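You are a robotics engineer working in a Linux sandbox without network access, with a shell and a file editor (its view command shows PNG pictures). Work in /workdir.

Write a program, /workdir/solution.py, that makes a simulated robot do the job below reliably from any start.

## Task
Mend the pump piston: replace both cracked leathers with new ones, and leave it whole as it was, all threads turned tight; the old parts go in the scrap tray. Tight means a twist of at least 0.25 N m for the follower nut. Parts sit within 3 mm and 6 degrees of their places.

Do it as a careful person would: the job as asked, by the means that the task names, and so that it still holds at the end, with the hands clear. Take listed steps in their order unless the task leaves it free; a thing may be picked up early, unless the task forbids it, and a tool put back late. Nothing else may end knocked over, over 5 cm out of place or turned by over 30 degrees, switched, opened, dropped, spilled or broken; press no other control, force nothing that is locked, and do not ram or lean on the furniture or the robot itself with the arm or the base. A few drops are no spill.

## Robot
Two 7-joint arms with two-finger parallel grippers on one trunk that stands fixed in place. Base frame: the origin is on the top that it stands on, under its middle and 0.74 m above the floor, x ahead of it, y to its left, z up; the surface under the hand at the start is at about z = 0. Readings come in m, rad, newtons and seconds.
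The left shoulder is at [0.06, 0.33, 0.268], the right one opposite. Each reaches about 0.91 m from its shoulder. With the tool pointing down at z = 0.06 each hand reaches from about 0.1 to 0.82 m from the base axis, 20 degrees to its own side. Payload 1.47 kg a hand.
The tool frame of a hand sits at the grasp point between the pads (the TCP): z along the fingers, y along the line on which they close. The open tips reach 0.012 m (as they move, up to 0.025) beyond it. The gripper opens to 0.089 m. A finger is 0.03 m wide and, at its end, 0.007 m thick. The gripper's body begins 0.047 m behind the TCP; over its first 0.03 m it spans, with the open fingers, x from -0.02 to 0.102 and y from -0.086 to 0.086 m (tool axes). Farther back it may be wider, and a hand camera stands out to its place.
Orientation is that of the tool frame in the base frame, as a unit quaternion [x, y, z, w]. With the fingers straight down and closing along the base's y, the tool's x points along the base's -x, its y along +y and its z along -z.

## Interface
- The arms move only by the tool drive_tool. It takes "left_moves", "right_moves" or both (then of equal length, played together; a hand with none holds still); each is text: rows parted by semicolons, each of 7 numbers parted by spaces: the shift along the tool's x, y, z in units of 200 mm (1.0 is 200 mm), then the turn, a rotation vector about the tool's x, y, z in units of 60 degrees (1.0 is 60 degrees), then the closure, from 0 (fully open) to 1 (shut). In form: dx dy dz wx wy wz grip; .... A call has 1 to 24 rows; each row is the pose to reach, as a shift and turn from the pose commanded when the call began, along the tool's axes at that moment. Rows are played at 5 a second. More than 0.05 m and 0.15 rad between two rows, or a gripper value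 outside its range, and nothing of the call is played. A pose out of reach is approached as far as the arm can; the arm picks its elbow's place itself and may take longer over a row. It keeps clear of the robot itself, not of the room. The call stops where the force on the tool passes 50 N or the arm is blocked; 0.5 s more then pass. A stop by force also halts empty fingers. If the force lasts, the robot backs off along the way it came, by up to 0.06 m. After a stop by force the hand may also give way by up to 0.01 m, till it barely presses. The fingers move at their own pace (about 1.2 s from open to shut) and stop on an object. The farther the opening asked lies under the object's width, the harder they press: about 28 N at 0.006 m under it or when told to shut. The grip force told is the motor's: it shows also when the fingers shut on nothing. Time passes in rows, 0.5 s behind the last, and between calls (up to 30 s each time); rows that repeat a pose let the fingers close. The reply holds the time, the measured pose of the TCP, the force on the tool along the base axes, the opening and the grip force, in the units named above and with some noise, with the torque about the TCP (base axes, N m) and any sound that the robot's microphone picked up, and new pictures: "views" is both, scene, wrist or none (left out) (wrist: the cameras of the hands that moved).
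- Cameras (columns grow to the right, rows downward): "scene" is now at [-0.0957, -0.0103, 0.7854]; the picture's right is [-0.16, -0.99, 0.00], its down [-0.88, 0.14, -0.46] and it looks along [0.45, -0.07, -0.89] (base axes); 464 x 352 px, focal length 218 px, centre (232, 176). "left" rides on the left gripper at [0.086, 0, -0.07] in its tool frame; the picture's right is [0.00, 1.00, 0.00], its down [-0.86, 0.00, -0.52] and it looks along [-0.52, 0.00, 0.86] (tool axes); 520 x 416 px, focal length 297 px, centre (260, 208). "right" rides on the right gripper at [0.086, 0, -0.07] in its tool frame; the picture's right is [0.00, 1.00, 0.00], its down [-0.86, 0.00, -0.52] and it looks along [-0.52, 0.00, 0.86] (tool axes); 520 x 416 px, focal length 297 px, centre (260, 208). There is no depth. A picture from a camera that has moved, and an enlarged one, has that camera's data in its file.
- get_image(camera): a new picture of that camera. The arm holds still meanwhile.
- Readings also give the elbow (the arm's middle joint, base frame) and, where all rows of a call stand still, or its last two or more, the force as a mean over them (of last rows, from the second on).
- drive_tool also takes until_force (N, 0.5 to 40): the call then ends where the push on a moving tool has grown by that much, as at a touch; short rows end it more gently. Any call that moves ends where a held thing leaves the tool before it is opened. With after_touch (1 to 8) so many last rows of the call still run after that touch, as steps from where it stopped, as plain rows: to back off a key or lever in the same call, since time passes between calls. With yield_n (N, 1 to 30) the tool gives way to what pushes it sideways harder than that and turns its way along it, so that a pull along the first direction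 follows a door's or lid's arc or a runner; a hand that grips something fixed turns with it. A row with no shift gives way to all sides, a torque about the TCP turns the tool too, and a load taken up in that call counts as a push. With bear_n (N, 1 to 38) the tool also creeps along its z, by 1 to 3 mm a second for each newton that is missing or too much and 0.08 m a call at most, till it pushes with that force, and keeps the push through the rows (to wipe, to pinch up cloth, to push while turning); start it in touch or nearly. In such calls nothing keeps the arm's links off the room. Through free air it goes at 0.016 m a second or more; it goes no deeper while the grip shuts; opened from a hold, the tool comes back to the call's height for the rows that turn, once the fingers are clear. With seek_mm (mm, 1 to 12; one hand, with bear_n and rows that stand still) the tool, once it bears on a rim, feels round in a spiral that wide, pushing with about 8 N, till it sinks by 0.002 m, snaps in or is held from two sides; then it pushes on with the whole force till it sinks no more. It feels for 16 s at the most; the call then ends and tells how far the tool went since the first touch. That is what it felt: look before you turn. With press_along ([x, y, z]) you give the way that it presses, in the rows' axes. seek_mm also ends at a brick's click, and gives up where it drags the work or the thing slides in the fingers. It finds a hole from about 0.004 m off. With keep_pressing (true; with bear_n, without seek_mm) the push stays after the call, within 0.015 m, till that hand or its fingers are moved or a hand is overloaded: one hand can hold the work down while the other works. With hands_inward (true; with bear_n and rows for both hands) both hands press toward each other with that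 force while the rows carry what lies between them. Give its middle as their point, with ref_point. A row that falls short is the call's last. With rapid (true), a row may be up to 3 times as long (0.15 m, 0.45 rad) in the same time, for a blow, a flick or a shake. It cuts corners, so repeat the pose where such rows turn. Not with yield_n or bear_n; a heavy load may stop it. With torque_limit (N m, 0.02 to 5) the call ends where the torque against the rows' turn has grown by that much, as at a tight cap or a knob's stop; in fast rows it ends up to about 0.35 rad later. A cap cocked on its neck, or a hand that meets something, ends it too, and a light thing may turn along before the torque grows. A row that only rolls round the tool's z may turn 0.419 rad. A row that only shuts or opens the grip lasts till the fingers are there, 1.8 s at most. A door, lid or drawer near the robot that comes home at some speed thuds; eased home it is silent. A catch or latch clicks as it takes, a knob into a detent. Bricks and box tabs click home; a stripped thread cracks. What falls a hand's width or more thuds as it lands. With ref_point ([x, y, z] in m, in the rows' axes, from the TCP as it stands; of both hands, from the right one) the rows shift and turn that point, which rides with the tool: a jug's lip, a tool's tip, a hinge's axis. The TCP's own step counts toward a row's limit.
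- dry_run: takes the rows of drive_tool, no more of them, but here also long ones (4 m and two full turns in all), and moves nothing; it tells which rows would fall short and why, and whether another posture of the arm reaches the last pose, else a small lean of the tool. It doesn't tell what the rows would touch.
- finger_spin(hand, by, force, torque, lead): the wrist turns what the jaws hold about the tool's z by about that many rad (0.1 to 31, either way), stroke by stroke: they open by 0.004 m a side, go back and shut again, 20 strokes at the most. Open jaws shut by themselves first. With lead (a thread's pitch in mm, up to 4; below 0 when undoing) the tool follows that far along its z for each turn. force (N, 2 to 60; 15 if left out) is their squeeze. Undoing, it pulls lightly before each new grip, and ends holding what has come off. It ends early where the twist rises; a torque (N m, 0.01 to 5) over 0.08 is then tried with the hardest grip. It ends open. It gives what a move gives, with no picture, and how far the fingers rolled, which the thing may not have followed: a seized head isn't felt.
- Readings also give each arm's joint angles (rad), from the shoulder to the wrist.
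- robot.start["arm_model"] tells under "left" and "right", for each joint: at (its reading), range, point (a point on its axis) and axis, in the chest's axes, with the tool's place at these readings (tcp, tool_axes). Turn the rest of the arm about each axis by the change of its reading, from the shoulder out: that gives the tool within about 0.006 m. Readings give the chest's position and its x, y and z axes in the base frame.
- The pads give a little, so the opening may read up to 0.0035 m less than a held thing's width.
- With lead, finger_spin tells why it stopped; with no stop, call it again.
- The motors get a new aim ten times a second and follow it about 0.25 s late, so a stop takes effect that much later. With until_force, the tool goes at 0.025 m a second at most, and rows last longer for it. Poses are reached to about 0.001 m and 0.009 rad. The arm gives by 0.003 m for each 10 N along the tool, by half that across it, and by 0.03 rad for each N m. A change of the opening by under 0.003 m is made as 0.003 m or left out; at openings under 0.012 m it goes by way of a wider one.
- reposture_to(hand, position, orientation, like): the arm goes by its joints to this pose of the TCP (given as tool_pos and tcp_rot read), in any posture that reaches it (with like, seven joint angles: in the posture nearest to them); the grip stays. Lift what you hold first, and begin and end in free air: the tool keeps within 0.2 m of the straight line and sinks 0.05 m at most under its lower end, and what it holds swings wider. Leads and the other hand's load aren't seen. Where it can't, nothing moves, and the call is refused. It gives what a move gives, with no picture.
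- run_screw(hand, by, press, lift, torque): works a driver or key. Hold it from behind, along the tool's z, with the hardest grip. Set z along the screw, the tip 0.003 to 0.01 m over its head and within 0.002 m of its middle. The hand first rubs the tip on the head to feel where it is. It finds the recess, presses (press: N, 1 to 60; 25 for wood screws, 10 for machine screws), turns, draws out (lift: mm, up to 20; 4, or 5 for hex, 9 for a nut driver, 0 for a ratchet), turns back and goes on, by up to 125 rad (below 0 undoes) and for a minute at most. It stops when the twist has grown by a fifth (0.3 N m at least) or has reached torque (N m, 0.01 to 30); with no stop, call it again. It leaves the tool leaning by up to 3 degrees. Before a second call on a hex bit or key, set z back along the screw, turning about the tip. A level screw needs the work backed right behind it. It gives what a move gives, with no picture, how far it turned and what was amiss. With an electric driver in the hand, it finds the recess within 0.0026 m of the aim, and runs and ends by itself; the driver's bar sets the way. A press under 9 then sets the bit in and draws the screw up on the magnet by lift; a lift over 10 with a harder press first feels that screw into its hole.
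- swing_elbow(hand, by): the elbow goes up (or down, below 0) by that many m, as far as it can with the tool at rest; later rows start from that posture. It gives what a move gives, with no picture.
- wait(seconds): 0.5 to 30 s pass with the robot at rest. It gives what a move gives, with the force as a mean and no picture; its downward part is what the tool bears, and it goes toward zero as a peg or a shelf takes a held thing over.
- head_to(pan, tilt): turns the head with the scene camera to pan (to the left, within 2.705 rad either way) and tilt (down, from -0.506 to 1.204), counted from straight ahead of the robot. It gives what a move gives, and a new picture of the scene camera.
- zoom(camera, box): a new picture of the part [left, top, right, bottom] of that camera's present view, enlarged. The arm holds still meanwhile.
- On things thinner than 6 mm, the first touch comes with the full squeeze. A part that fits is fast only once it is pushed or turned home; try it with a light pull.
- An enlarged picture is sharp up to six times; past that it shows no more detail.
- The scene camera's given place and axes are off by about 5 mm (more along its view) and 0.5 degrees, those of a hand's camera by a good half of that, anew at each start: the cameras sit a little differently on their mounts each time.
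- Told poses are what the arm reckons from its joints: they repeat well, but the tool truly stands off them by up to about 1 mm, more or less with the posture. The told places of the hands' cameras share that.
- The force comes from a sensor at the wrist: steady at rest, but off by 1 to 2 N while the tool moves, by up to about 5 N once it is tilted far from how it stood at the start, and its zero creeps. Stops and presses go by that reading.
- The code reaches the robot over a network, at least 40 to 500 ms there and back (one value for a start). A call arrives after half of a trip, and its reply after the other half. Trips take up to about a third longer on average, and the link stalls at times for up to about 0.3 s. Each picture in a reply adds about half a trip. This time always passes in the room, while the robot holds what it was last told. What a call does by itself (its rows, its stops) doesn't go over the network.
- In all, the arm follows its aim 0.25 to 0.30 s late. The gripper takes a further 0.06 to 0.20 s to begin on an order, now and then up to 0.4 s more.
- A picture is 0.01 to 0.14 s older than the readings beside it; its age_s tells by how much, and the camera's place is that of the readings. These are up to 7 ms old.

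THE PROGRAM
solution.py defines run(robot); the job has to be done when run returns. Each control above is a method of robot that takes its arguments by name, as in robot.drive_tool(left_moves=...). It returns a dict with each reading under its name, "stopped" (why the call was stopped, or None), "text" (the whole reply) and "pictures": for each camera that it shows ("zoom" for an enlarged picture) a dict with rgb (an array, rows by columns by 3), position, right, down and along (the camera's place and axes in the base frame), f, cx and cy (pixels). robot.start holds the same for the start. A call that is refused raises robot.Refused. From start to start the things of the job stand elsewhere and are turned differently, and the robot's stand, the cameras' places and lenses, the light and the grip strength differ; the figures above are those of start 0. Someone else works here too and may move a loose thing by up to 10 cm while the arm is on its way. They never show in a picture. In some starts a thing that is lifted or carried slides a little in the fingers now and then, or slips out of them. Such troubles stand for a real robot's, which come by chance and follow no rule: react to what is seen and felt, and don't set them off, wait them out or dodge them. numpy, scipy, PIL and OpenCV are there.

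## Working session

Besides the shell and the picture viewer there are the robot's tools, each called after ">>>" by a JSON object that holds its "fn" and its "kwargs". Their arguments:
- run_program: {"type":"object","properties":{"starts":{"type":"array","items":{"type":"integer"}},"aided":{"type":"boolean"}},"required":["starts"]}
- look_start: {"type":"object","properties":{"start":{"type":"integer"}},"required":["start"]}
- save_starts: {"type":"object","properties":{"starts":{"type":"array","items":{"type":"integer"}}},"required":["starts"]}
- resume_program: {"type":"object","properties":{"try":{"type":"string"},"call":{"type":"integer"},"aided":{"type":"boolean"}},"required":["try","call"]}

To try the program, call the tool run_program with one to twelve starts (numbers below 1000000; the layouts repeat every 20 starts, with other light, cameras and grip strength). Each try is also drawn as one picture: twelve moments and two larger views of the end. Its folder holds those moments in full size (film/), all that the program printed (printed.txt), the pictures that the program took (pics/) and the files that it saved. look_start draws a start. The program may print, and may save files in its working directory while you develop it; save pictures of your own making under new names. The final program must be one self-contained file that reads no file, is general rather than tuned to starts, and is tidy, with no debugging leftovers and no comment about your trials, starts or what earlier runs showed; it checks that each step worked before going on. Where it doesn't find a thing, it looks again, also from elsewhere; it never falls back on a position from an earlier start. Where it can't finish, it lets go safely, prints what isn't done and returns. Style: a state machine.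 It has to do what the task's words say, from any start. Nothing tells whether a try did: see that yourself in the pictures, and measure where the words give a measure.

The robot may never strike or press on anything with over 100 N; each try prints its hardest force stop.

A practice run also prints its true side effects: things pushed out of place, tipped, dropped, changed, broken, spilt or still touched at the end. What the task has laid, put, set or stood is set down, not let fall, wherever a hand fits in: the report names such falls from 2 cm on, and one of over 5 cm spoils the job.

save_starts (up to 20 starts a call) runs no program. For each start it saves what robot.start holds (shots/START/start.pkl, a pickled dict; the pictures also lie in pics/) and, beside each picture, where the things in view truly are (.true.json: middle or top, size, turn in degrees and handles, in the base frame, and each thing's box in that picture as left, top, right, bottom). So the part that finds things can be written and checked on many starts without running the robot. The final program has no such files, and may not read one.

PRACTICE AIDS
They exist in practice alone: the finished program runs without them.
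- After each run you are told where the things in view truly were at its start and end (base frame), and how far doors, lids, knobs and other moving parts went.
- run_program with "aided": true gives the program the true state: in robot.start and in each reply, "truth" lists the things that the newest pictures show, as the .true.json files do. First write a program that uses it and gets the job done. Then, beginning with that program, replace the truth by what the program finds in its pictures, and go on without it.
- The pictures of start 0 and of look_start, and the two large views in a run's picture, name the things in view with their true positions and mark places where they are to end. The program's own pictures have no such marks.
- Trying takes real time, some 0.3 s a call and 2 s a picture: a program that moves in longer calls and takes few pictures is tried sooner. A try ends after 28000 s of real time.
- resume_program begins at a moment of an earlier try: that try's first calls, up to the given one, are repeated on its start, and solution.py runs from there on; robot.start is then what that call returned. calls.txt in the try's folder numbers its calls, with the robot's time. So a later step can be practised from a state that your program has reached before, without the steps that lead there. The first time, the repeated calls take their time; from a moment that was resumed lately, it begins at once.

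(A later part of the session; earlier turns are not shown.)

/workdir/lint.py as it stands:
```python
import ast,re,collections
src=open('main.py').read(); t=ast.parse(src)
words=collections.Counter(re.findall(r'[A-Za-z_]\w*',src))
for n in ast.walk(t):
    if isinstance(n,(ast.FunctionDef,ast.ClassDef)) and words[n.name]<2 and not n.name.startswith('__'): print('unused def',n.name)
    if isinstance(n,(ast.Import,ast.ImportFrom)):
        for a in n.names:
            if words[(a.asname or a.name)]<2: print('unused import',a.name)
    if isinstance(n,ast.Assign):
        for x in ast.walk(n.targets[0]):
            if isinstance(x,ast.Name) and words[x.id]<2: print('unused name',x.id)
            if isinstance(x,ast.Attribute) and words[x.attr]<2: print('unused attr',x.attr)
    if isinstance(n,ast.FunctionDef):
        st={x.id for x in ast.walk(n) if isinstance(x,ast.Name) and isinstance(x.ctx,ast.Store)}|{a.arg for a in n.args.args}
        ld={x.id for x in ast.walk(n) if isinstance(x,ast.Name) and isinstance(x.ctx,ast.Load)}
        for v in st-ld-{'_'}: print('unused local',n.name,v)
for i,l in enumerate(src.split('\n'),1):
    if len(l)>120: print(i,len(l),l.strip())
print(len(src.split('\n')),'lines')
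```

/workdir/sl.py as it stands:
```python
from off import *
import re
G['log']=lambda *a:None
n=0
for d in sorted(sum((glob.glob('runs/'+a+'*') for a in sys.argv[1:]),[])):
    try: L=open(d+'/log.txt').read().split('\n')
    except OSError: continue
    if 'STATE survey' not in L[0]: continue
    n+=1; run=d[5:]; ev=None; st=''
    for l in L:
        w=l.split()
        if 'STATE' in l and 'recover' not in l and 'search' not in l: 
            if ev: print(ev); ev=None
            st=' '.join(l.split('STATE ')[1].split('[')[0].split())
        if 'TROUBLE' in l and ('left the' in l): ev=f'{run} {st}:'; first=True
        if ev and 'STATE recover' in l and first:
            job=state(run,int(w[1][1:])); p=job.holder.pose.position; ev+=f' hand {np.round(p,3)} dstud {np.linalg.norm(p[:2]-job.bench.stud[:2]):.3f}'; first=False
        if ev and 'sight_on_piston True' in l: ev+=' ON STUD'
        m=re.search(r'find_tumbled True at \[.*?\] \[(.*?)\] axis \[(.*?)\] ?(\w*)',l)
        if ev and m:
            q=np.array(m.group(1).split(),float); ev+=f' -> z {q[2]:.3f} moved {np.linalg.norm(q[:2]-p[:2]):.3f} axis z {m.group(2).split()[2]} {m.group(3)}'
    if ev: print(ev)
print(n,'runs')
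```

```bash
cd /workdir; python3 an.py 061 | grep -v weak | cut -c1-170; python3 mg.py 061 2>&1 | tail -20; sed -n 1,60p src/e_bench.py
```

```text
061_start171 spins 4 y -0.07..0.08  real 382 s
061_start172 spins 5 y -0.14..-0.02  real 369 s
     unscrew: #48 p8 drive_tool stopped in row 2 (right hand): the held thing left the tool
     unscrew: #48 p8 TROUBLE stopped in row 2 (right hand): the held thing left the tool ['unscrew', 'lift_off', 'move']
     unscrew: #68 p9 drive_tool stopped in row 3 (right hand): TOUCH
061_start173 spins 4 y -0.02..0.08  real 349 s
061_start174 spins 4 y -0.15..0.07  real 361 s
061_start175 spins 4 y -0.13..0.03  real 346 s
061_start176 spins 4 y 0.19..0.34  real 338 s
061_start179 spins 4 y -0.03..0.13  real 319 s
061_start180 spins 4 y -0.02..0.11  real 325 s
061_start181 spins 4 y -0.05..0.09  real 334 s
061_start182 spins 4 y 0.22..0.40  real 337 s
     thread_on follower nut: #229 p52 drive_tool stopped in row 3 (right hand): the held thing left the tool
     thread_on follower nut: #229 p52 TROUBLE stopped in row 3 (right hand): the held thing left the tool ['thread_on', 'travel', 'follow', 'move']
061_start183 spins 4 y -0.21..-0.09  real 341 s
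     thread_on lower new leather: #152 p32 drive_tool stopped in row 5 (right hand): TOUCH
     thread_on lower new leather: #153 p32 drive_tool the right tool went since the first touch: [-0.0012, -0.0006, -0.0459] | stopped in row 4 (right hand): it sank and 
     thread_on upper new leather: #205 p48 drive_tool stopped in row 5 (right hand): TOUCH
     thread_on upper new leather: #206 p48 drive_tool the right tool went since the first touch: [-0.0011, -0.001, -0.0152] | stopped in row 4 (right hand): it sank and b
061_start184 spins 4 y 0.08..0.30  real 344 s
     thread_on upper new leather: #203 p45 drive_tool stopped in row 5 (right hand): TOUCH
     thread_on upper new leather: #204 p45 drive_tool the right tool went since the first touch: [-0.0009, -0.0013, 0.0001] | stopped in row 4 (right hand): it sank and b
in tray(1-)                                n  48 med 0.84 | 0.79 061_179 p57; 0.8 061_179 p57; 0.8 061_184 p57
measure_held fetch folnut                  n  13 med 0.88 | 0.77 061_184 p51; 0.86 061_179 p51; 0.86 061_181 p49
measure_held fetch new leather             n  24 med 0.82 | 0.73 061_176 p30; 0.76 061_175 p29; 0.77 061_176 p44
measure_held fetch spacer                  n  12 med 0.68 | 0.64 061_179 p36; 0.64 061_184 p36; 0.66 061_175 p36
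measure_held lay_aside folnut              n  12 med 0.89 | 0.74 061_184 p11; 0.77 061_179 p11; 0.86 061_174 p11
measure_held lay_aside spacer              n  12 med 0.67 | 0.61 061_184 p19; 0.63 061_179 p20; 0.65 061_172 p21
measure_held pull_off                      n  36 med 0.72 | 0.59 061_172 p23; 0.63 061_184 p21; 0.64 061_179 p18
measure_held scrap cracked leather         n  24 med 0.69 | 0.62 061_172 p25; 0.63 061_184 p15; 0.63 061_184 p23
measure_held thread_on folnut              n  24 med 0.85 | 0.74 061_184 p53; 0.75 061_184 p52; 0.82 061_181 p50
measure_held thread_on new leather         n  48 med 0.77 | 0.67 061_184 p46; 0.68 061_176 p46; 0.69 061_172 p46
measure_held thread_on spacer              n  24 med 0.69 | 0.61 061_183 p41; 0.62 061_181 p37; 0.65 061_171 p39
measure_held unscrew                       n  12 med 0.86 | 0.7 061_184 p9; 0.72 061_179 p9; 0.82 061_181 p9
sight_on_piston search                     n   1 med 0.87 | 0.87 061_172 p9
sight_on_piston thread_on new leather      n  24 med 0.74 | 0.66 061_174 p46; 0.68 061_176 p33; 0.7 061_175 p46
sight_on_piston thread_on spacer           n  12 med 0.75 | 0.68 061_184 p39; 0.69 061_172 p40; 0.72 061_175 p39
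sight_on_piston tighten                    n  24 med 0.82 | 0.77 061_175 p53; 0.79 061_172 p54; 0.79 061_173 p55
sight_on_piston unscrew                    n  15 med 0.85 | 0.8 061_175 p8; 0.8 061_184 p8; 0.81 061_175 p9
tray inspect                               n  12 med 0.58 | 0.5 061_179 p57; 0.51 061_181 p55; 0.53 061_183 p60
tray scrap                                 n  32 med 0.72 | 0.61 061_173 p23; 0.68 061_181 p14; 0.7 061_172 p15
tray survey                                n  12 med 0.87 | 0.69 061_179 p1; 0.73 061_182 p1; 0.79 061_180 p1


# ------------------------------------------------------------------ what is known of the table

@dataclass(eq=False)
class Part:
    name: str
    shape: Shape                # as it lies
    tint: object                # how like its own colour a pixel is
    grip_depth: float           # of the finger tips under its top face
    scrap: bool = False
    missing: bool = False
    fallen: bool = False        # it may lie in any way
    top: np.ndarray = None      # middle of the top face, where it was last seen
    axis: tuple = (0, 0, 1)     # stands out of the top face
    doubted: list = field(default_factory=list)     # places at which it was thought to be, and could not be taken

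    @property
    def width(self):
        return 2 * self.shape.radius

    @property
    def centre(self):
        return self.top - self.shape.height / 2 * np.array(self.axis)

    @property
    def is_leather(self):
        return self.shape in (LEATHER, UPTURNED)

    @property
    def shapes(self):
        """The shapes that it can show."""
        return (LEATHER, UPTURNED) if self.is_leather else (self.shape,)

    def doubt(self):
        self.doubted.append(self.centre)
        self.missing = True

    def is_ruled_out(self, place):
        return sum(np.linalg.norm(place - other) < 0.03 for other in self.doubted) > 1

    def stand_at(self, top):
        self.top, self.axis, self.missing, self.fallen = top, UP, False, False

    def turn_over(self):
        """Count the other face as the top one."""
        self.top, self.axis = 2 * self.centre - self.top, -self.axis
        self.shape = {LEATHER: UPTURNED, UPTURNED: LEATHER}.get(self.shape, self.shape)

    def face_for(self, turn):
        """The face that a hand turned so takes as the top one, as its middle and its axis."""
        if not self.is_leather and turn.apply([0.6, 0, -0.8]) @ self.axis < 0:
            return 2 * self.centre - self.top, -self.axis
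        return self.top, self.axis

    def gripping(self, yaw, lean=0.0):
        """The pose at which the fingers take it across its width."""
        turn = pointing_down(yaw, lean)
        top, axis = self.face_for(turn)
        fingers = turn.apply(UP)
```

View /workdir/runs/061_start182/film.png

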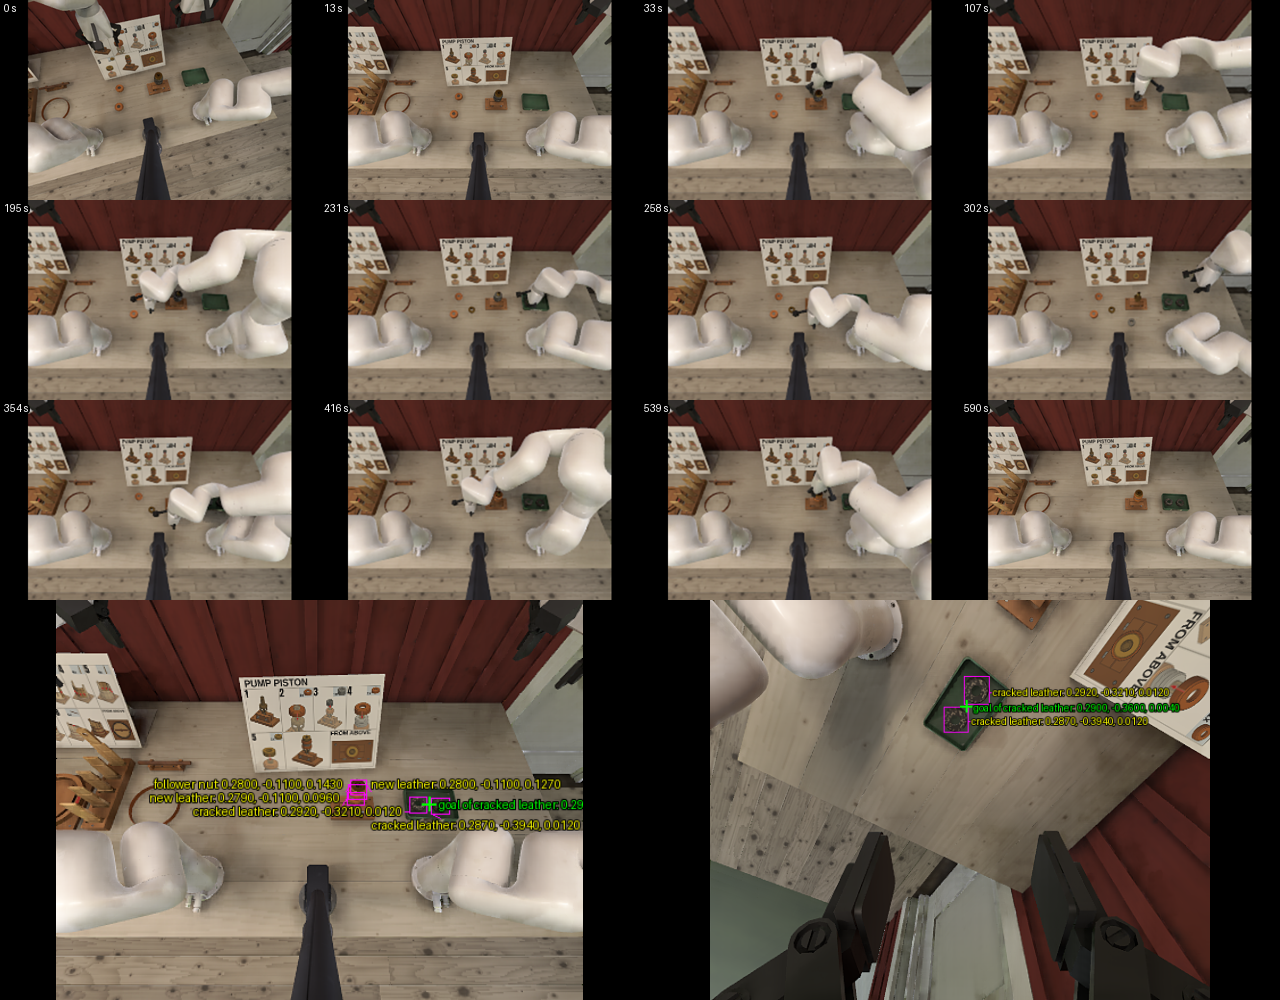

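```bash
cd /workdir && sed -n 14,40p runs/061_start172/log.txt | cut -c1-200; python3 sl.py 053 056 058 061 2>&1 | tail -30 | cut -c1-200
```

```text
  39.6 #26 p7    calibrate [ 2.7785  2.0721  5.1722 -0.4296  0.5444 -0.2605] stud [ 0.2301 -0.06    0.147 ]
  39.6 #26 p7 STATE unscrew  [ 0.1 -0.7  0.8  2.6  0.5  1.1 -1. ]
 118.8 #37 p7     finger_spin fingers rolled: -15.708 | strokes: 6
 118.8 #38 p8       fit s0.86 d [0.12 0.2  3.88] col [-0.41  0.15  0.53]
 118.8 #38 p8    sight_on_piston True [ 0.2301 -0.06    0.1549]
 199.0 #46 p8     finger_spin fingers rolled: -15.708 | strokes: 6 | stopped: it has come off its thread and is still held
 201.3 #48 p8     drive_tool stopped in row 2 (right hand): the held thing left the tool
 201.3 #48 p8   TROUBLE stopped in row 2 (right hand): the held thing left the tool ['unscrew', 'lift_off', 'move']
 201.3 #48 p8 STATE recover follower nut [ 2.3 -1.  -0.9  2.5 -0.8  1.5 -3. ]
 204.4 #50 p8 STATE search  [ 2.3 -1.  -0.9  2.5 -0.8  1.5 -3. ]
 210.8 #53 p8    reposture right [ 0.9 -0.5  0.   2.   0.   1.6 -0.6]
 214.2 #57 p9       fit s0.87 d [0.22 0.41 0.76] col [-0.49  0.17  0.6 ]
 214.2 #57 p9    sight_on_piston True [ 0.2301 -0.06    0.1578]
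 214.2 #57 p9 STATE unscrew  [ 0.9 -0.5  0.1  2.6  0.   1.  -0.6]
 225.5 #68 p9     drive_tool stopped in row 3 (right hand): TOUCH
 250.2 #70 p9     finger_spin fingers rolled: -6.283 | strokes: 3 | stopped: it has come off its thread and is still held
 252.9 #73 p10       fit s0.86 d [ 0.08 -0.36 -0.18] col [-0.41  0.15  0.54]
 252.9 #73 p10    measure_held [ 0.3598 -0.091  11.187 ] tilt -0.4 base [ 0.2304 -0.0604  0.2095] gap 0.042 F [ 0.   0.2 -1.4]
 252.9 #73 p10 STATE lay_aside follower nut [ 2.3 -1.1 -1.   2.5 -0.8  1.5 -3. ]
 252.9 #74 p10    plan right yaw -90 lean 0.0 via [[0.23, -0.06, 0.221], [0.343, 0.053, 0.22], [0.343, 0.053, 0.097]]
 262.8 #79 p12       fit s0.88 d [0.01 0.   0.02] col [-0.2   0.17  0.54]
 262.8 #79 p12    measure_held [ 0.3631 -0.0821 11.1645] tilt -0.3 base [0.3431 0.0532 0.0604] gap 0.042 F [-0.2  0.3 -1.5]
 267.3 #81 p12     drive_tool stopped in row 7 (right hand): TOUCH
 270.6 #84 p13       fit s0.89 d [-0.49  0.08  0.  ] col [-0.58  0.19  0.63]
 270.6 #84 p13    find_level follower nut True [0.3435 0.0539 0.016 ]
 270.6 #84 p13 STATE pull_off  [ 1.9  0.4 -1.   2.2  0.5  0.8 -1. ]
 276.6 #87 p13    reposture right [ 2.1  0.  -1.1  1.5  0.   1.6 -0.6]
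053_start130 thread_on upper new leather: hand [0.34  0.005 0.221] dstud 0.129 -> z 0.008 moved 0.002 axis z 1. 
053_start130 fetch follower nut: hand [0.266 0.136 0.067] dstud 0.200 -> z 0.008 moved 0.002 axis z 1. 
053_start136 pull_off: hand [ 0.23  -0.06   0.176] dstud 0.001 ON STUD
053_start136 thread_on lower new leather: hand [0.348 0.128 0.135] dstud 0.221 -> z 0.008 moved 0.003 axis z 1. 
053_start137 thread_on lower new leather: hand [0.162 0.106 0.22 ] dstud 0.024
053_start139 fetch follower nut: hand [ 0.155 -0.144  0.067] dstud 0.130 -> z 0.008 moved 0.003 axis z 1. 
053_start142 thread_on spacer: hand [0.281 0.05  0.167] dstud 0.161 -> z 0.013 moved 0.006 axis z 1. 
056_start143 thread_on follower nut: hand [ 0.241 -0.058  0.22 ] dstud 0.048 -> z 0.009 moved 0.056 axis z 1. 
056_start143 thread_on follower nut: hand [ 0.201 -0.018  0.2  ] dstud 0.105 -> z 0.008 moved 0.076 axis z 1. 
056_start143 thread_on follower nut: hand [ 0.164 -0.085  0.22 ] dstud 0.112 -> z 0.008 moved 0.001 axis z 1. 
058_start158 unscrew: hand [ 0.28  -0.21   0.221] dstud 0.000 ON STUD
058_start158 thread_on spacer: hand [ 0.279 -0.081  0.218] dstud 0.129 -> z 0.013 moved 0.004 axis z 1. 
058_start169 thread_on follower nut: hand [ 0.356 -0.094  0.205] dstud 0.131 -> z 0.008 moved 0.013 axis z 1. 
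061_start172 unscrew: hand [ 0.23 -0.06  0.22] dstud 0.000 ON STUD
061_start182 thread_on follower nut: hand [0.239 0.045 0.119] dstud 0.161 -> z 0.008 moved 0.001 axis z 1. 
48 runs
```

```bash
cd /workdir && cat src/b_vision.py src/c_find.py
```

```text
# ------------------------------------------------------------------ seeing

class View:
    """A picture and its camera. Colours are log brightness, log red/green and log green/blue."""

    def __init__(self, picture, position=None):
        self.logs = np.log(np.asarray(picture['rgb'], np.float32)[..., :3] + 12)
        red, green, blue = np.moveaxis(self.logs, 2, 0)
        self.colour = np.dstack([self.logs.mean(2), red - green, green - blue])
        self.position = np.array(picture['position'] if position is None else position, float)
        self.axes = np.array([picture['right'], picture['down'], picture['along']], float)
        self.f = picture['f']
        self.middle = np.array([picture['cx'], picture['cy']]) - 0.5
        self.size = np.array(self.logs.shape[1::-1])
        self.fingers = []       # the corners of each finger, in a hand's picture

    def project(self, points):
        local = (np.asarray(points) - self.position) @ self.axes.T
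        return self.middle + self.f * local[..., :2] / np.maximum(local[..., 2:], 0.01)

    def shows(self, points):
        pixels = self.project(points)
        return np.all((pixels >= 0) & (pixels <= self.size - 1), axis=-1)

    @property
    def aim(self):
        """The point of the table top in the middle of the picture."""
        ray = np.append((self.size / 2 - self.middle) / self.f, 1) @ self.axes
        return self.position - ray * self.position[2] / min(ray[2], -0.2)

    @property
    def shows_parts(self):
        """Whether it is fine enough for that."""
        return self.scale_at(self.aim) > 400

    def scale_at(self, point):
        """Pixels to the metre at that point."""
        return self.f / max((point - self.position) @ self.axes[2], 0.03)

    def box_round(self, point, half):
        """The part of the picture that shows so much to each side of a point."""
        reach = np.clip(half * self.scale_at(point) / self.size[1], 0.09, 0.5) * self.size
        middle = np.clip(self.project(point), reach, self.size - reach)
        return [int(round(edge)) for edge in (*(middle - reach), *(middle + reach))]

    def sample(self, image, points):
        """The image's values at these points; zero where the picture does not reach."""
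        column, row = np.moveaxis(np.rint(self.project(points)).astype(int), -1, 0)
        inside = (column >= 0) & (column < self.size[0]) & (row >= 0) & (row < self.size[1])
        values = image[row * inside, column * inside]
        return values * (inside if image.ndim == 2 else inside[..., None])

    def flatten(self, image, xs, ys, z):
        """The image as it lies on the level plane at height z, x along the rows."""
        pixels = self.project(np.stack(np.broadcast_arrays(xs[:, None], ys[None, :], z), -1)).astype(np.float32)
        return cv2.remap(image, pixels[..., 0], pixels[..., 1], cv2.INTER_LINEAR, borderMode=cv2.BORDER_REPLICATE)

    def mask_without(self, *bodies):
        """One all over the picture, but zero at its border and on these bodies, each given by its corners."""
        mask = np.pad(np.ones(self.size[::-1] - 2, np.float32), 1)
        for corners in bodies:
            cv2.fillConvexPoly(mask, cv2.convexHull(np.rint(self.project(corners)).astype(np.int32)), 0)
        return mask

    def balance(self, around):
        """Count colours from that of the table top round this place."""
        steps = np.linspace(-0.2, 0.2, 41)
        flat, shown = (self.flatten(image, around[0] + steps, around[1] + steps, 0.0)
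                       for image in (self.colour, self.mask_without()))
        pool = flat[shown > 0] if shown.sum() > 50 else self.colour.reshape(-1, 3)
        bright, brightest = np.percentile(pool[:, 0], (60, 90))
        cast = np.median(pool[pool[:, 0] >= bright, 1])
        plain = (pool[:, 0] > brightest - 0.7) & (np.abs(pool[:, 1] - cast) < 0.17)
        self.table = np.median(pool[plain] if plain.any() else pool, axis=0)
        self.colour = self.colour - self.table
        return self


def ramp(value, zero, one):
    return np.clip((value - zero) / (one - zero), 0, 1)


def orange(colour):
    return ramp(colour[..., 1], 0.12, 0.24) * ramp(colour[..., 2], 0.05, 0.15) \
        * ramp(colour[..., 2] - colour[..., 1], 0.22, 0.10)


def brass(colour):
    return ramp(colour[..., 2], 0.15, 0.30) * ramp(colour[..., 2] - colour[..., 1], 0.0, 0.15)


def grey(colour):
    return ramp(colour[..., 1], 0.16, 0.08) * ramp(colour[..., 1], -0.22, -0.14) * ramp(colour[..., 2], 0.12, 0.02)


def green(colour):
    return ramp(colour[..., 1], -0.08, -0.17)


def dark(colour):
    return ramp(colour[..., 0], -0.3, -0.6) * grey(colour) * (1 - green(colour))


def paleness(colour):
    """Higher by about one on paper than on what lies round it; the print on the paper is closed over."""
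    return 4 * cv2.morphologyEx(colour[..., 0] - colour[..., 1] - colour[..., 2], cv2.MORPH_CLOSE, np.ones((9, 9)))


def unlike_table(colour):
    return np.maximum(ramp(np.abs(colour[..., 1:]).sum(-1), 0.04, 0.10), ramp(colour[..., 0], -0.6, -0.9))


def edge_field(image, blur):
    """Strength and way of the edges, as the cosine and sine of twice the gradient's angle."""
    smooth = cv2.GaussianBlur(image, (0, 0), blur)
    along_x, along_y = (cv2.Sobel(smooth, cv2.CV_32F, *order) for order in ((1, 0), (0, 1)))
    xx, yy, xy = (along_x ** 2).sum(2), (along_y ** 2).sum(2), (along_x * along_y).sum(2)
    power = xx + yy
    return np.dstack([xx - yy, 2 * xy]) / (power + 6 * np.median(power) + 1e-4)[..., None]


def visible_rims(shape, eye):
    """Points of a ring's rims that are seen from eye, and points a little farther round."""
    points, onward = [], []
    away = np.hypot(eye[0], eye[1])
    for rims, side in ((shape.outer + shape.bands * bool(eye[2] < 0.6 * away), 1), (shape.inner, -1)):
        for radius, depth in rims:
            angle = np.linspace(0, 2 * np.pi, int(24 + 2000 * radius), endpoint=False)
            ring, beside = (np.stack(np.broadcast_arrays(radius * np.cos(a), radius * np.sin(a), -depth), -1)
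                            for a in (angle, angle + 0.01))
            sight = (eye - ring)[:, :2] / max(eye[2] + depth, 1e-6)     # sideways for each metre that it rises
            outward = (sight * ring[:, :2]).sum(1) / radius
            seen = np.ones(len(ring), bool)
            for other, level in rims:
                if level < depth:
                    seen &= side * (np.linalg.norm(ring[:, :2] + sight * (depth - level), axis=1) - other) > 0.6 * MM
                    seen &= (side < 0) | (outward > 0) | (radius + outward * (depth - level) > other)
            for rise in np.linspace(0, shape.post, 12 * int(shape.post > 0)):
                seen &= np.linalg.norm(ring[:, :2] + sight * (depth + rise), axis=1) > STUD_RADIUS
            points.append(ring[seen])
            onward.append(beside[seen])
    if eye[2] < 0.9 * away:             # from the side its flanks show as two lines
        depth = np.arange(2 * MM, shape.height, MM)
        radius = np.interp(depth, *np.transpose(shape.outer)[::-1])
        for way in (1, -1):
            angle = np.arctan2(eye[1], eye[0]) + way * np.arccos(min(shape.radius / away, 1))
            points.append(np.stack([radius * np.cos(angle), radius * np.sin(angle), -depth], -1))
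            onward.append(points[-1] - 0.2 * MM * UP)
    return np.concatenate(points), np.concatenate(onward)


def unit(vector):
    return vector / np.maximum(np.linalg.norm(vector, axis=-1, keepdims=True), 1e-12)


def tilt_onto(start, end):
    """The least turn that takes one direction to another."""
    hinge = np.cross(start, end)
    if np.linalg.norm(hinge) < 1e-9:
        hinge = np.cross(start, [0.6, 0.8, 0.0])
    return Rotation.from_rotvec(unit(hinge) * np.arccos(np.clip(np.dot(start, end), -1, 1)))


@dataclass
class Fit:
    shape: Shape
    top: np.ndarray
    axis: np.ndarray
    support: float
    colour: np.ndarray


def fit_ring(view, shape, top, axis, freedoms):
    """Fit a ring's rims to a picture.

    top is the middle of its top face and axis stands out of that face. Each freedom is
    (shift, turn, reach, step): a way in which the ring may lie off, and how far to search.
    """
    frame = tilt_onto(UP, axis)
    shifts, turns = (np.array([freedom[k] for freedom in freedoms], float) for k in (0, 1))
    scale = view.scale_at(top)

    def pose(amounts):
        return top + amounts @ shifts, Rotation.from_rotvec(amounts @ turns) * frame

    def rims_at(amounts):
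        origin, turn = pose(amounts)
        return visible_rims(shape, turn.inv().apply(view.position - origin))

    def pixels(amounts, points):
        origin, turn = pose(amounts)
        return view.project(origin[..., None, :] + points @ np.swapaxes(turn.as_matrix(), -1, -2))

    def across(amounts, rims):
        spots = pixels(amounts, rims[0])
        return spots, unit(pixels(amounts, rims[1]) - spots)[..., ::-1] * [1, -1]

    def agreement(edges, amounts, rims):
        spots, normal = across(amounts, rims)
        column, row = np.moveaxis(np.clip(np.rint(spots), 0, view.size - 1).astype(int), -1, 0)
        found = edges[row, column]
        return found[..., 0] * (normal[..., 0] ** 2 - normal[..., 1] ** 2) \
            + found[..., 1] * 2 * normal[..., 0] * normal[..., 1]

    coarse = edge_field(view.logs, max(0.8, 0.45 * MM * scale))
    grid = np.array(list(itertools.product(*(np.arange(-round(reach / step), round(reach / step) + 1) * step
                                             for _, _, reach, step in freedoms))))
    rims = rims_at(np.zeros(len(freedoms)))
    scores = np.concatenate([agreement(coarse, batch, rims).mean(-1)
                             for batch in np.array_split(grid, 1 + len(grid) // 1500)])
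    amounts = grid[np.argmax(scores)]

    blur = max(0.7, 0.14 * MM * scale)
    smooth = np.moveaxis(cv2.GaussianBlur(view.logs, (0, 0), blur), 2, 0)
    steps = np.array([freedom[3] for freedom in freedoms])
    for window in np.maximum(np.array([1.2, 0.8, 0.5, 0.35]) * MM * scale, 1.5):
        rims = rims_at(amounts)
        spots, normal = across(amounts, rims)
        offsets = np.linspace(-window, window, 25)
        line = spots[:, None] + offsets[None, :, None] * normal[:, None]
        rise = sum((map_coordinates(channel, (line + 0.7 * normal[:, None]).T[::-1], order=1, mode='nearest')
                    - map_coordinates(channel, (line - 0.7 * normal[:, None]).T[::-1], order=1, mode='nearest')) ** 2
                   for channel in smooth).T ** 0.5
        peak = np.argmax(rise, axis=1)
        strength = rise.max(1)
        weight = np.sqrt(strength / (strength + 0.05)) * (peak > 0) * (peak < len(offsets) - 1)
        edge = spots + offsets[peak, None] * normal
        before = amounts

        def misfit(change):
            gaps = ((pixels(before + change * steps, rims[0]) - edge) * normal).sum(1)
            return np.concatenate([weight * gaps / (0.25 * window), 0.3 * change])

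        amounts = before + steps * least_squares(misfit, np.zeros(len(steps)), loss='cauchy', diff_step=None).x

    origin, turn = pose(amounts)
    support = agreement(edge_field(view.logs, 0.75 + 0.22 * MM * scale), amounts, rims_at(amounts)).mean()
    angle = np.linspace(0, 2 * np.pi, 60)
    face = origin + turn.apply(0.74 * shape.outer[0][0] * np.stack([np.cos(angle), np.sin(angle), 0 * angle], -1))
    return Fit(shape, origin, turn.apply(UP), float(support), view.sample(view.colour, face))


def shift(way, reach, step=MM):
    return way, (0, 0, 0), reach, step


def tilt(hinge, reach, step=0.06):
    return (0, 0, 0), hinge, reach, step


def sliding(reach):
    return [shift((1, 0, 0), reach), shift((0, 1, 0), reach)]


def fit_tumbled(view, shapes, centre, tinted):
    """Fit a ring that may lie in any way, with its centre within about 0.02 m of the line of sight to that point.

    tinted is an image of how like the ring each pixel is; the fit's support counts how well the ring stands out in it.
    """
    scale, spot = view.scale_at(centre), view.project(centre)
    shrink = min(1.0, 1 / (MM * scale))
    logs, tinted = (cv2.resize(image.astype(np.float32), None, fx=shrink, fy=shrink, interpolation=cv2.INTER_AREA)
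                    for image in (view.logs, tinted))
    signs = np.dstack([edge_field(logs, 0.8), 0.5 * tinted])
    signs = cv2.getRectSubPix(signs, (121, 121), tuple((spot + 0.5) * shrink - 0.5))

    def pattern(shape, top, axis, half):
        """Weights for the signs: the way of the ring's edges, and its outline against the band round it."""
        turn = tilt_onto(UP, axis)
        points, onward = ((view.project(top + turn.apply(rim)) - spot) * shrink + half
                          for rim in visible_rims(shape, turn.inv().apply(view.position - top)))
        cells = np.clip(np.rint(points), 0, 2 * half).astype(np.int32)
        twice = 2 * np.arctan2(*(onward - points).T[::-1])
        edges = np.zeros((2 * half + 1, 2 * half + 1, 2), np.float32)
        edges[cells[:, 1], cells[:, 0]] = -np.stack([np.cos(twice), np.sin(twice)], -1)
        inside = cv2.fillConvexPoly(np.zeros_like(edges[..., 0]), cv2.convexHull(cells), 1)
        band = cv2.dilate(inside, np.ones((11, 11))) - inside
        return np.dstack([edges / np.square(edges).sum(), inside / inside.sum() - band / band.sum()])

    facing, guesses = tilt_onto(UP, unit(view.position - centre)), []
    for shape, k in itertools.product(shapes, range(400)):
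        slope, bearing = np.arccos(1 - (k + 0.5) / 400), 2.39996 * k        # an even spread over half a sphere
        axis = facing.apply([np.sin(slope) * np.cos(bearing), np.sin(slope) * np.sin(bearing), np.cos(slope)])
        top = centre + shape.height / 2 * axis
        _, score, _, best = cv2.minMaxLoc(cv2.matchTemplate(signs, pattern(shape, top, axis, 38), cv2.TM_CCORR))
        guesses.append((score, shape, top + (np.array(best) - 22) / (shrink * scale) @ view.axes[:2], axis))
    fits = []
    for _, shape, top, axis in sorted(guesses, key=lambda guess: -guess[0]):
        if len(fits) < 5 and all(fit.shape is not shape or fit.axis @ axis < 0.96 for fit in fits):
            hinges = tilt_onto(UP, axis).as_matrix().T[:2]
            depth = 0.01 * np.linalg.norm(top - view.position)
            fit = fit_ring(view, shape, top, axis, [*(shift(way, MM) for way in view.axes[:2]),
                                                    shift(unit(top - view.position), 2 * depth, depth),
                                                    *(tilt(hinge, 0.06) for hinge in hinges)])
            standing_out = (pattern(shape, fit.top, fit.axis, 60) * signs).sum() / 1.5
            fits.append(replace(fit, support=0.5 * fit.support + standing_out))
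    return max(fits, key=lambda fit: fit.support)


class Overhead:
    """A picture as it lies on a level plane, for a search round one place."""
    CELL = 1.5 * MM
    ROW, COLUMN = np.mgrid[-28:29, -28:29] * CELL
    DISTANCE = np.hypot(ROW, COLUMN)

    def __init__(self, view, z, around, reach, mask):
        steps = np.arange(-reach - 0.03, reach + 0.03, self.CELL)
        self.xs, self.ys, self.z = around[0] + steps, around[1] + steps, z
        self.within = np.hypot(steps[:, None], steps[None, :]) <= reach
        self.view, self.flatten = view, partial(view.flatten, xs=self.xs, ys=self.ys, z=z)
        self.shown = self.flatten(mask)

    def mean_over(self, image, mask, factor=1.0):
        weights = mask * factor / mask.sum()
        return cv2.filter2D((image * self.shown).astype(np.float32), -1, weights.astype(np.float32))

    def mean_between(self, image, inner, outer):
        return self.mean_over(image, (self.DISTANCE >= inner) & (self.DISTANCE < outer))

    def peaks(self, score, least, count):
        score, places = score * self.within, []
        while len(places) < count and score.max() > least:
            i, j = np.unravel_index(np.argmax(score), score.shape)
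            places.append(np.array([self.xs[i], self.ys[j], self.z]))
            score[max(i - 16, 0):i + 17, max(j - 16, 0):j + 17] = 0
        return places

    def rings(self, shape, tint):
        """Likely places of a level ring whose top face lies in the plane, the best first."""
        edges, twice = edge_field(self.flatten(self.view.logs), 0.8), 2 * np.arctan2(self.ROW, self.COLUMN)
        hole, face = shape.inner[0][0], shape.outer[0][0]
        roundness = 0
        for radius in (hole, (face + shape.radius) / 2):
            rim = np.exp(-((self.DISTANCE - radius) / self.CELL) ** 2)
            roundness += self.mean_over(edges[..., 0], rim, np.cos(twice))
            roundness += self.mean_over(edges[..., 1], rim, np.sin(twice))
        tinted = self.mean_between(tint(self.flatten(self.view.colour)), 0.0122, face - 2 * MM)
        return self.peaks(np.maximum(roundness, 0) / 2 * tinted, 0.12, 6)

    def patches(self, image):
        """Places where the image is high over about a part's size, the clearest first."""
        flat = self.flatten(image)
        return self.peaks(self.mean_between(flat, 0, 0.021) - self.mean_between(flat, 0.030, 0.042), 0.25, 30)


@dataclass
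class Placing:
    """Where a thing stands on the table, and how well a picture bears that out."""
    x: float
    y: float
    yaw: float
    score: float = 1.0

    def to_base(self, points):
        return Rotation.from_euler('z', self.yaw).apply(points) + [self.x, self.y, 0]

    def to_own(self, points):
        return Rotation.from_euler('z', -self.yaw).apply(np.asarray(points) - [self.x, self.y, 0])


def fit_outline(view, image, outline, start, reach, swing, step):
    """Place a flat quadrilateral so that the image is high just inside it and low just outside."""
    corners = np.array(outline, float)
    sides = np.roll(corners, -1, 0) - corners
    inward = unit(np.roll(sides, -1, 0))
    along = np.linspace(0.1, 0.9, 9)[:, None, None]
    lever = np.abs(corners[:, :2]).max()
    best = start
    while True:
        inside, outside = ((corners + along * sides + way * 0.8 * step * inward).reshape(-1, 3) for way in (1, -1))
        spread = np.arange(-round(reach / step), round(reach / step) + 1) * step
        places = np.stack(np.meshgrid(best.x + spread, best.y + spread, [0.0]), -1).reshape(-1, 1, 3)
        tried = []
        for yaw in best.yaw + np.linspace(-swing, swing, 2 * int(np.ceil(swing * lever / step)) + 1):
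            turn = Rotation.from_euler('z', yaw)
            within, without = places + turn.apply(inside), places + turn.apply(outside)
            steps = np.clip(view.sample(image, within) - view.sample(image, without), -1, 1)
            scores = (steps * view.shows(within) * view.shows(without)).mean(1)
            tried.append(Placing(*places[np.argmax(scores), 0, :2], yaw, scores.max()))
        best = max(tried, key=lambda placing: placing.score)
        if step < 2.5 * MM or step * view.scale_at(best.to_base(corners).mean(0)) < 2.0:
            return best
        reach, swing, step = 1.5 * step, 1.5 * step / lever, step / 2


def level_outline(length, width, z):
    return [(a * length / 2, b * width / 2, z) for a, b in ((-1, -1), (1, -1), (1, 1), (-1, 1))]


TRAY_RIM = level_outline(0.160, 0.110, 0.028)
PLATE_TOP = level_outline(0.140, 0.080, 0.010)
ROBOT_FEET = ((0.0, 0.0), (0.06, 0.33), (0.06, -0.33))
TRUNK = list(itertools.product((-0.15, 0.05), (-0.045, 0.045), (0.0, 0.3)))
LEAFLET_SHEET = [(0, -0.21, 0), (0.134, -0.21, 0.265), (0.134, 0.21, 0.265), (0, 0.21, 0)]
```

```bash
cd /workdir && sed -n 128,275p src/e_bench.py; cat build.py
```

```text
    def floor_at(self, point):
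        in_tray = np.all(np.abs(self.tray.to_own(point)[:2]) < (0.08, 0.055))
        return TRAY_FLOOR if in_tray else 0.0

    def is_open_table(self, point):
        """Whether a part can lie there within reach: not under or behind the robot, nor behind the leaflet."""
        behind = self.leaflet and self.leaflet.to_own(point)[0] > 0.1
        return point[0] > -0.18 and room_to_robot(point) > 0.09 and np.linalg.norm(point[:2] - self.stud[:2]) < 0.5 \
            and not behind

    def clearance(self, points, apart_from=None):
        """How near these points come to anything that stands on the table."""
        distances = [post_distance(points, part.centre, part.shape.radius + 4 * MM * part.fallen,
                                   part.centre[2] + part.shape.radius if part.fallen else part.top[2])
                     for part in self.loose() if part is not apart_from]
        if self.plate:
            distances += [box_distance(points, self.plate, 0.140, 0.080, 0.012),
                          box_distance(points, self.plate, 0.090, 0.058, 0.045),
                          post_distance(points, self.stud, 0.026, self.stack_top),
                          post_distance(points, self.stud, 0.015, STUD_TOP)]
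        if self.tray:
            for way in (1, -1):
                distances += [box_distance(points, self.tray, 0.160, 0.005, 0.028, (0, way * 0.0525)),
                              box_distance(points, self.tray, 0.005, 0.110, 0.028, (way * 0.0775, 0))]
        if self.leaflet:
            x, _, z = self.leaflet.to_own(points).T
            before_sheet = 0.42 * z - 0.9 * x
            from_stand = box_distance(points, self.leaflet, 0.2, 0.42, 0.268, (0.1, 0))
            distances.append(np.maximum(before_sheet, from_stand) - 0.008)
        else:
            distances.append(points[:, 2] - 0.27)
        return min(distance.min() for distance in distances)

    def sheet_mask(self, view):
        """Zero where the leaflet is in the picture: its drawings are no parts."""
        return view.mask_without(*[self.leaflet.to_base(LEAFLET_SHEET)] if self.leaflet else [])

    def table_mask(self, view):
        """Zero where the piston in its clamp, the robot's trunk or its fingers are in the picture."""
        clamp = self.plate.to_base(PLATE_TOP + level_outline(0.140, 0.080, 0.0) + level_outline(0.090, 0.058, 0.045))
        column = [*disc(self.on_axis(0.045), 0.026), *disc(self.on_axis(self.stack_top), 0.026), *disc(self.stud, 0.01)]
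        return view.mask_without(clamp, column, TRUNK, *view.fingers)

    def find_leaflet(self, view):
        found = fit_outline(view, paleness(view.colour), LEAFLET_SHEET, Placing(0.35, 0, 0), 0.4, 1.4, 0.02)
        if found.score > 0.37:
            self.leaflet = found

    def find_tray(self, view):
        start, reach = (self.tray, 0.13) if self.tray else (Placing(0.3, 0, 0), 0.6)
        found = fit_outline(view, green(view.colour), TRAY_RIM, start, reach, np.pi / 2, 0.016)
        floor = found.to_base(np.mgrid[-0.07:0.07:9j, -0.045:0.045:7j, 0.02:0.02:1j].reshape(3, -1).T)
        if found.score < 0.45 or view.sample(green(view.colour), floor).mean() < 0.45:
            return False
        found.yaw = start.yaw + wrap(2 * (found.yaw - start.yaw)) / 2
        for part in self.scrapped:
            part.top = found.to_base(self.tray.to_own(part.top))
        self.tray = found
        return True

    def find_piston(self, view):
        plate = fit_outline(view, orange(view.colour) * self.sheet_mask(view), PLATE_TOP,
                            Placing(0.3, 0, 0), 0.5, np.pi / 2, 0.012)
        nuts = self.rings(view, NUT_ON_STUD, brass, SEATS[-1], (plate.x, plate.y), 0.03) if plate.score > 0.35 else []
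        if nuts:
            self.place_piston(*nuts[0].top[:2], plate.yaw)

    def rings(self, view, shape, tint, z, around, reach):
        """The level rings of one kind that a picture shows, the clearest first."""
        fits = [fit_ring(view, shape, place, UP, sliding(3 * MM))
                for place in Overhead(view, z, around, reach, self.sheet_mask(view)).rings(shape, tint)]
        return sorted((fit for fit in fits if is_like(fit, tint)), key=lambda fit: -fit.support)

    def is_taken(self, point, part):
        """Whether another loose part is known to lie there."""
        return any(np.linalg.norm(point[:2] - other.centre[:2]) < 0.025 for other in self.loose()
                   if other is not part and (other.tint is part.tint or part.fallen))

    def find_level(self, view, part, around, reach):
        """Look for a part that lies level on the table: at its last place, else round the one given."""
        if not part.missing:
            fit = fit_ring(view, part.shape, part.top, UP, sliding(12 * MM))
            if is_like(fit, part.tint):
                part.top = fit.top
                return True
        for fit in self.rings(view, part.shape, part.tint, part.shape.height, around, reach):
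            if not self.is_taken(fit.top, part) and np.linalg.norm(fit.top[:2] - self.stud[:2]) > 0.03:
                part.stand_at(fit.top)
                return True
        return False

    def tinted(self, view, part):
        """How like the part each pixel on the table is."""
        colour = cv2.GaussianBlur(view.colour, (0, 0), 1.2)
        return part.tint(colour) * unlike_table(colour) * self.table_mask(view)

    def likely_places(self, view, part, around, reach):
        """Where a part that may lie in any way could have its centre, with the support that a fit needs there."""
        patches = Overhead(view, 0.014, around, reach, self.sheet_mask(view)).patches(self.tinted(view, part))
        places = [(part.centre, 0.45)] * (not part.missing) + [(place, 0.55) for place in patches]
        return [(place, needed) for place, needed in places if self.is_open_table(place) and view.shows(place)
                and not self.is_taken(place, part) and not part.is_ruled_out(place)][:5]

    def find_tumbled(self, view, part, place, needed):
        """Look in a close picture for a part that may lie in any way."""
        fit = fit_tumbled(view, part.shapes, place, self.tinted(view, part))
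        if not is_sure(fit, part.tint, needed) or self.is_taken(fit.top, part):
            return False
        if fit.axis[2] > 0.93 and self.clearance(fit.top[None], part) > 0.035:      # nothing is there to lean on
            fit.axis = UP
        hang = max(depth * fit.axis[2] + radius * np.hypot(*fit.axis[:2]) for radius, depth in fit.shape.outer)
        above = fit.top[2] - hang - self.floor_at(fit.top)
        sight = fit.top - view.position
        part.top = fit.top - sight * above / sight[2] if above < 0.012 else fit.top
        part.shape, part.axis, part.missing, part.fallen = fit.shape, fit.axis, False, True
        if part.axis[2] < {LEATHER: -0.35, UPTURNED: 0.35}.get(part.shape, 0.0):
            part.turn_over()
        return True

    def is_in_tray(self, view, part):
        return self.floor_at(part.top) > 0 and green(view.sample(view.colour, disc(part.top, 0.022))).mean() < 0.5


def room_to_robot(point):
    return np.linalg.norm(point[:2] - ROBOT_FEET, axis=1).min()


def is_like(fit, tint):
    return fit.support > 0.5 and tint(fit.colour).mean() > 0.5


def is_sure(fit, tint, needed):
    """Whether a fit has the support needed; more is needed where glare or shade hides the colour."""
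    return fit.support > needed + 0.15 * (tint(fit.colour).mean() < 0.4)


def is_bare(view, spot):
    colour = view.sample(view.colour, disc(spot, 0.04))
    return np.mean(np.abs(colour[:, 1:]).max(1) > 0.13) < 0.04 and np.mean(dark(colour)) < 0.3


def disc(middle, radius):
    x, y = np.mgrid[-1:1:13j, -1:1:13j].reshape(2, -1)
    return middle + radius * np.stack([x, y, 0 * x], -1)[np.hypot(x, y) <= 1]
import sys, glob
parts=sorted(glob.glob('src/[a-y]_*.py'))
txt=''.join(open(p).read() for p in parts)
open('main.py','w').write(txt)
extra=''.join('\n\n'+open(p).read() for p in sys.argv[1:])
open('solution.py','w').write(txt+extra)
```

```bash
cd /workdir && python3 build.py && python3 lint.py; grep -n -i "open(\|pickle\|truth\|debug\|start [0-9]\|trial\|TODO" solution.py; python3 -c "import solution; print(solution.run)"; cp solution.py final_a.py; tail -8 solution.py
```

```text
1707 lines
<function run at 0x7f8e98976840>
        undone = [f'the {part.name} is not in the scrap tray' for part in bench.old if part not in bench.scrapped]
        undone += [f'the {part.name} is not on the piston' for part in bench.mended if part not in bench.stack]
        undone += ['the nut is not turned tight'] * (not self.tight)
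        print('Not done: ' + '; '.join(undone) + '.' if undone else 'The piston is mended and the nut is tight.')


def run(robot):
    Job(robot).run()
```

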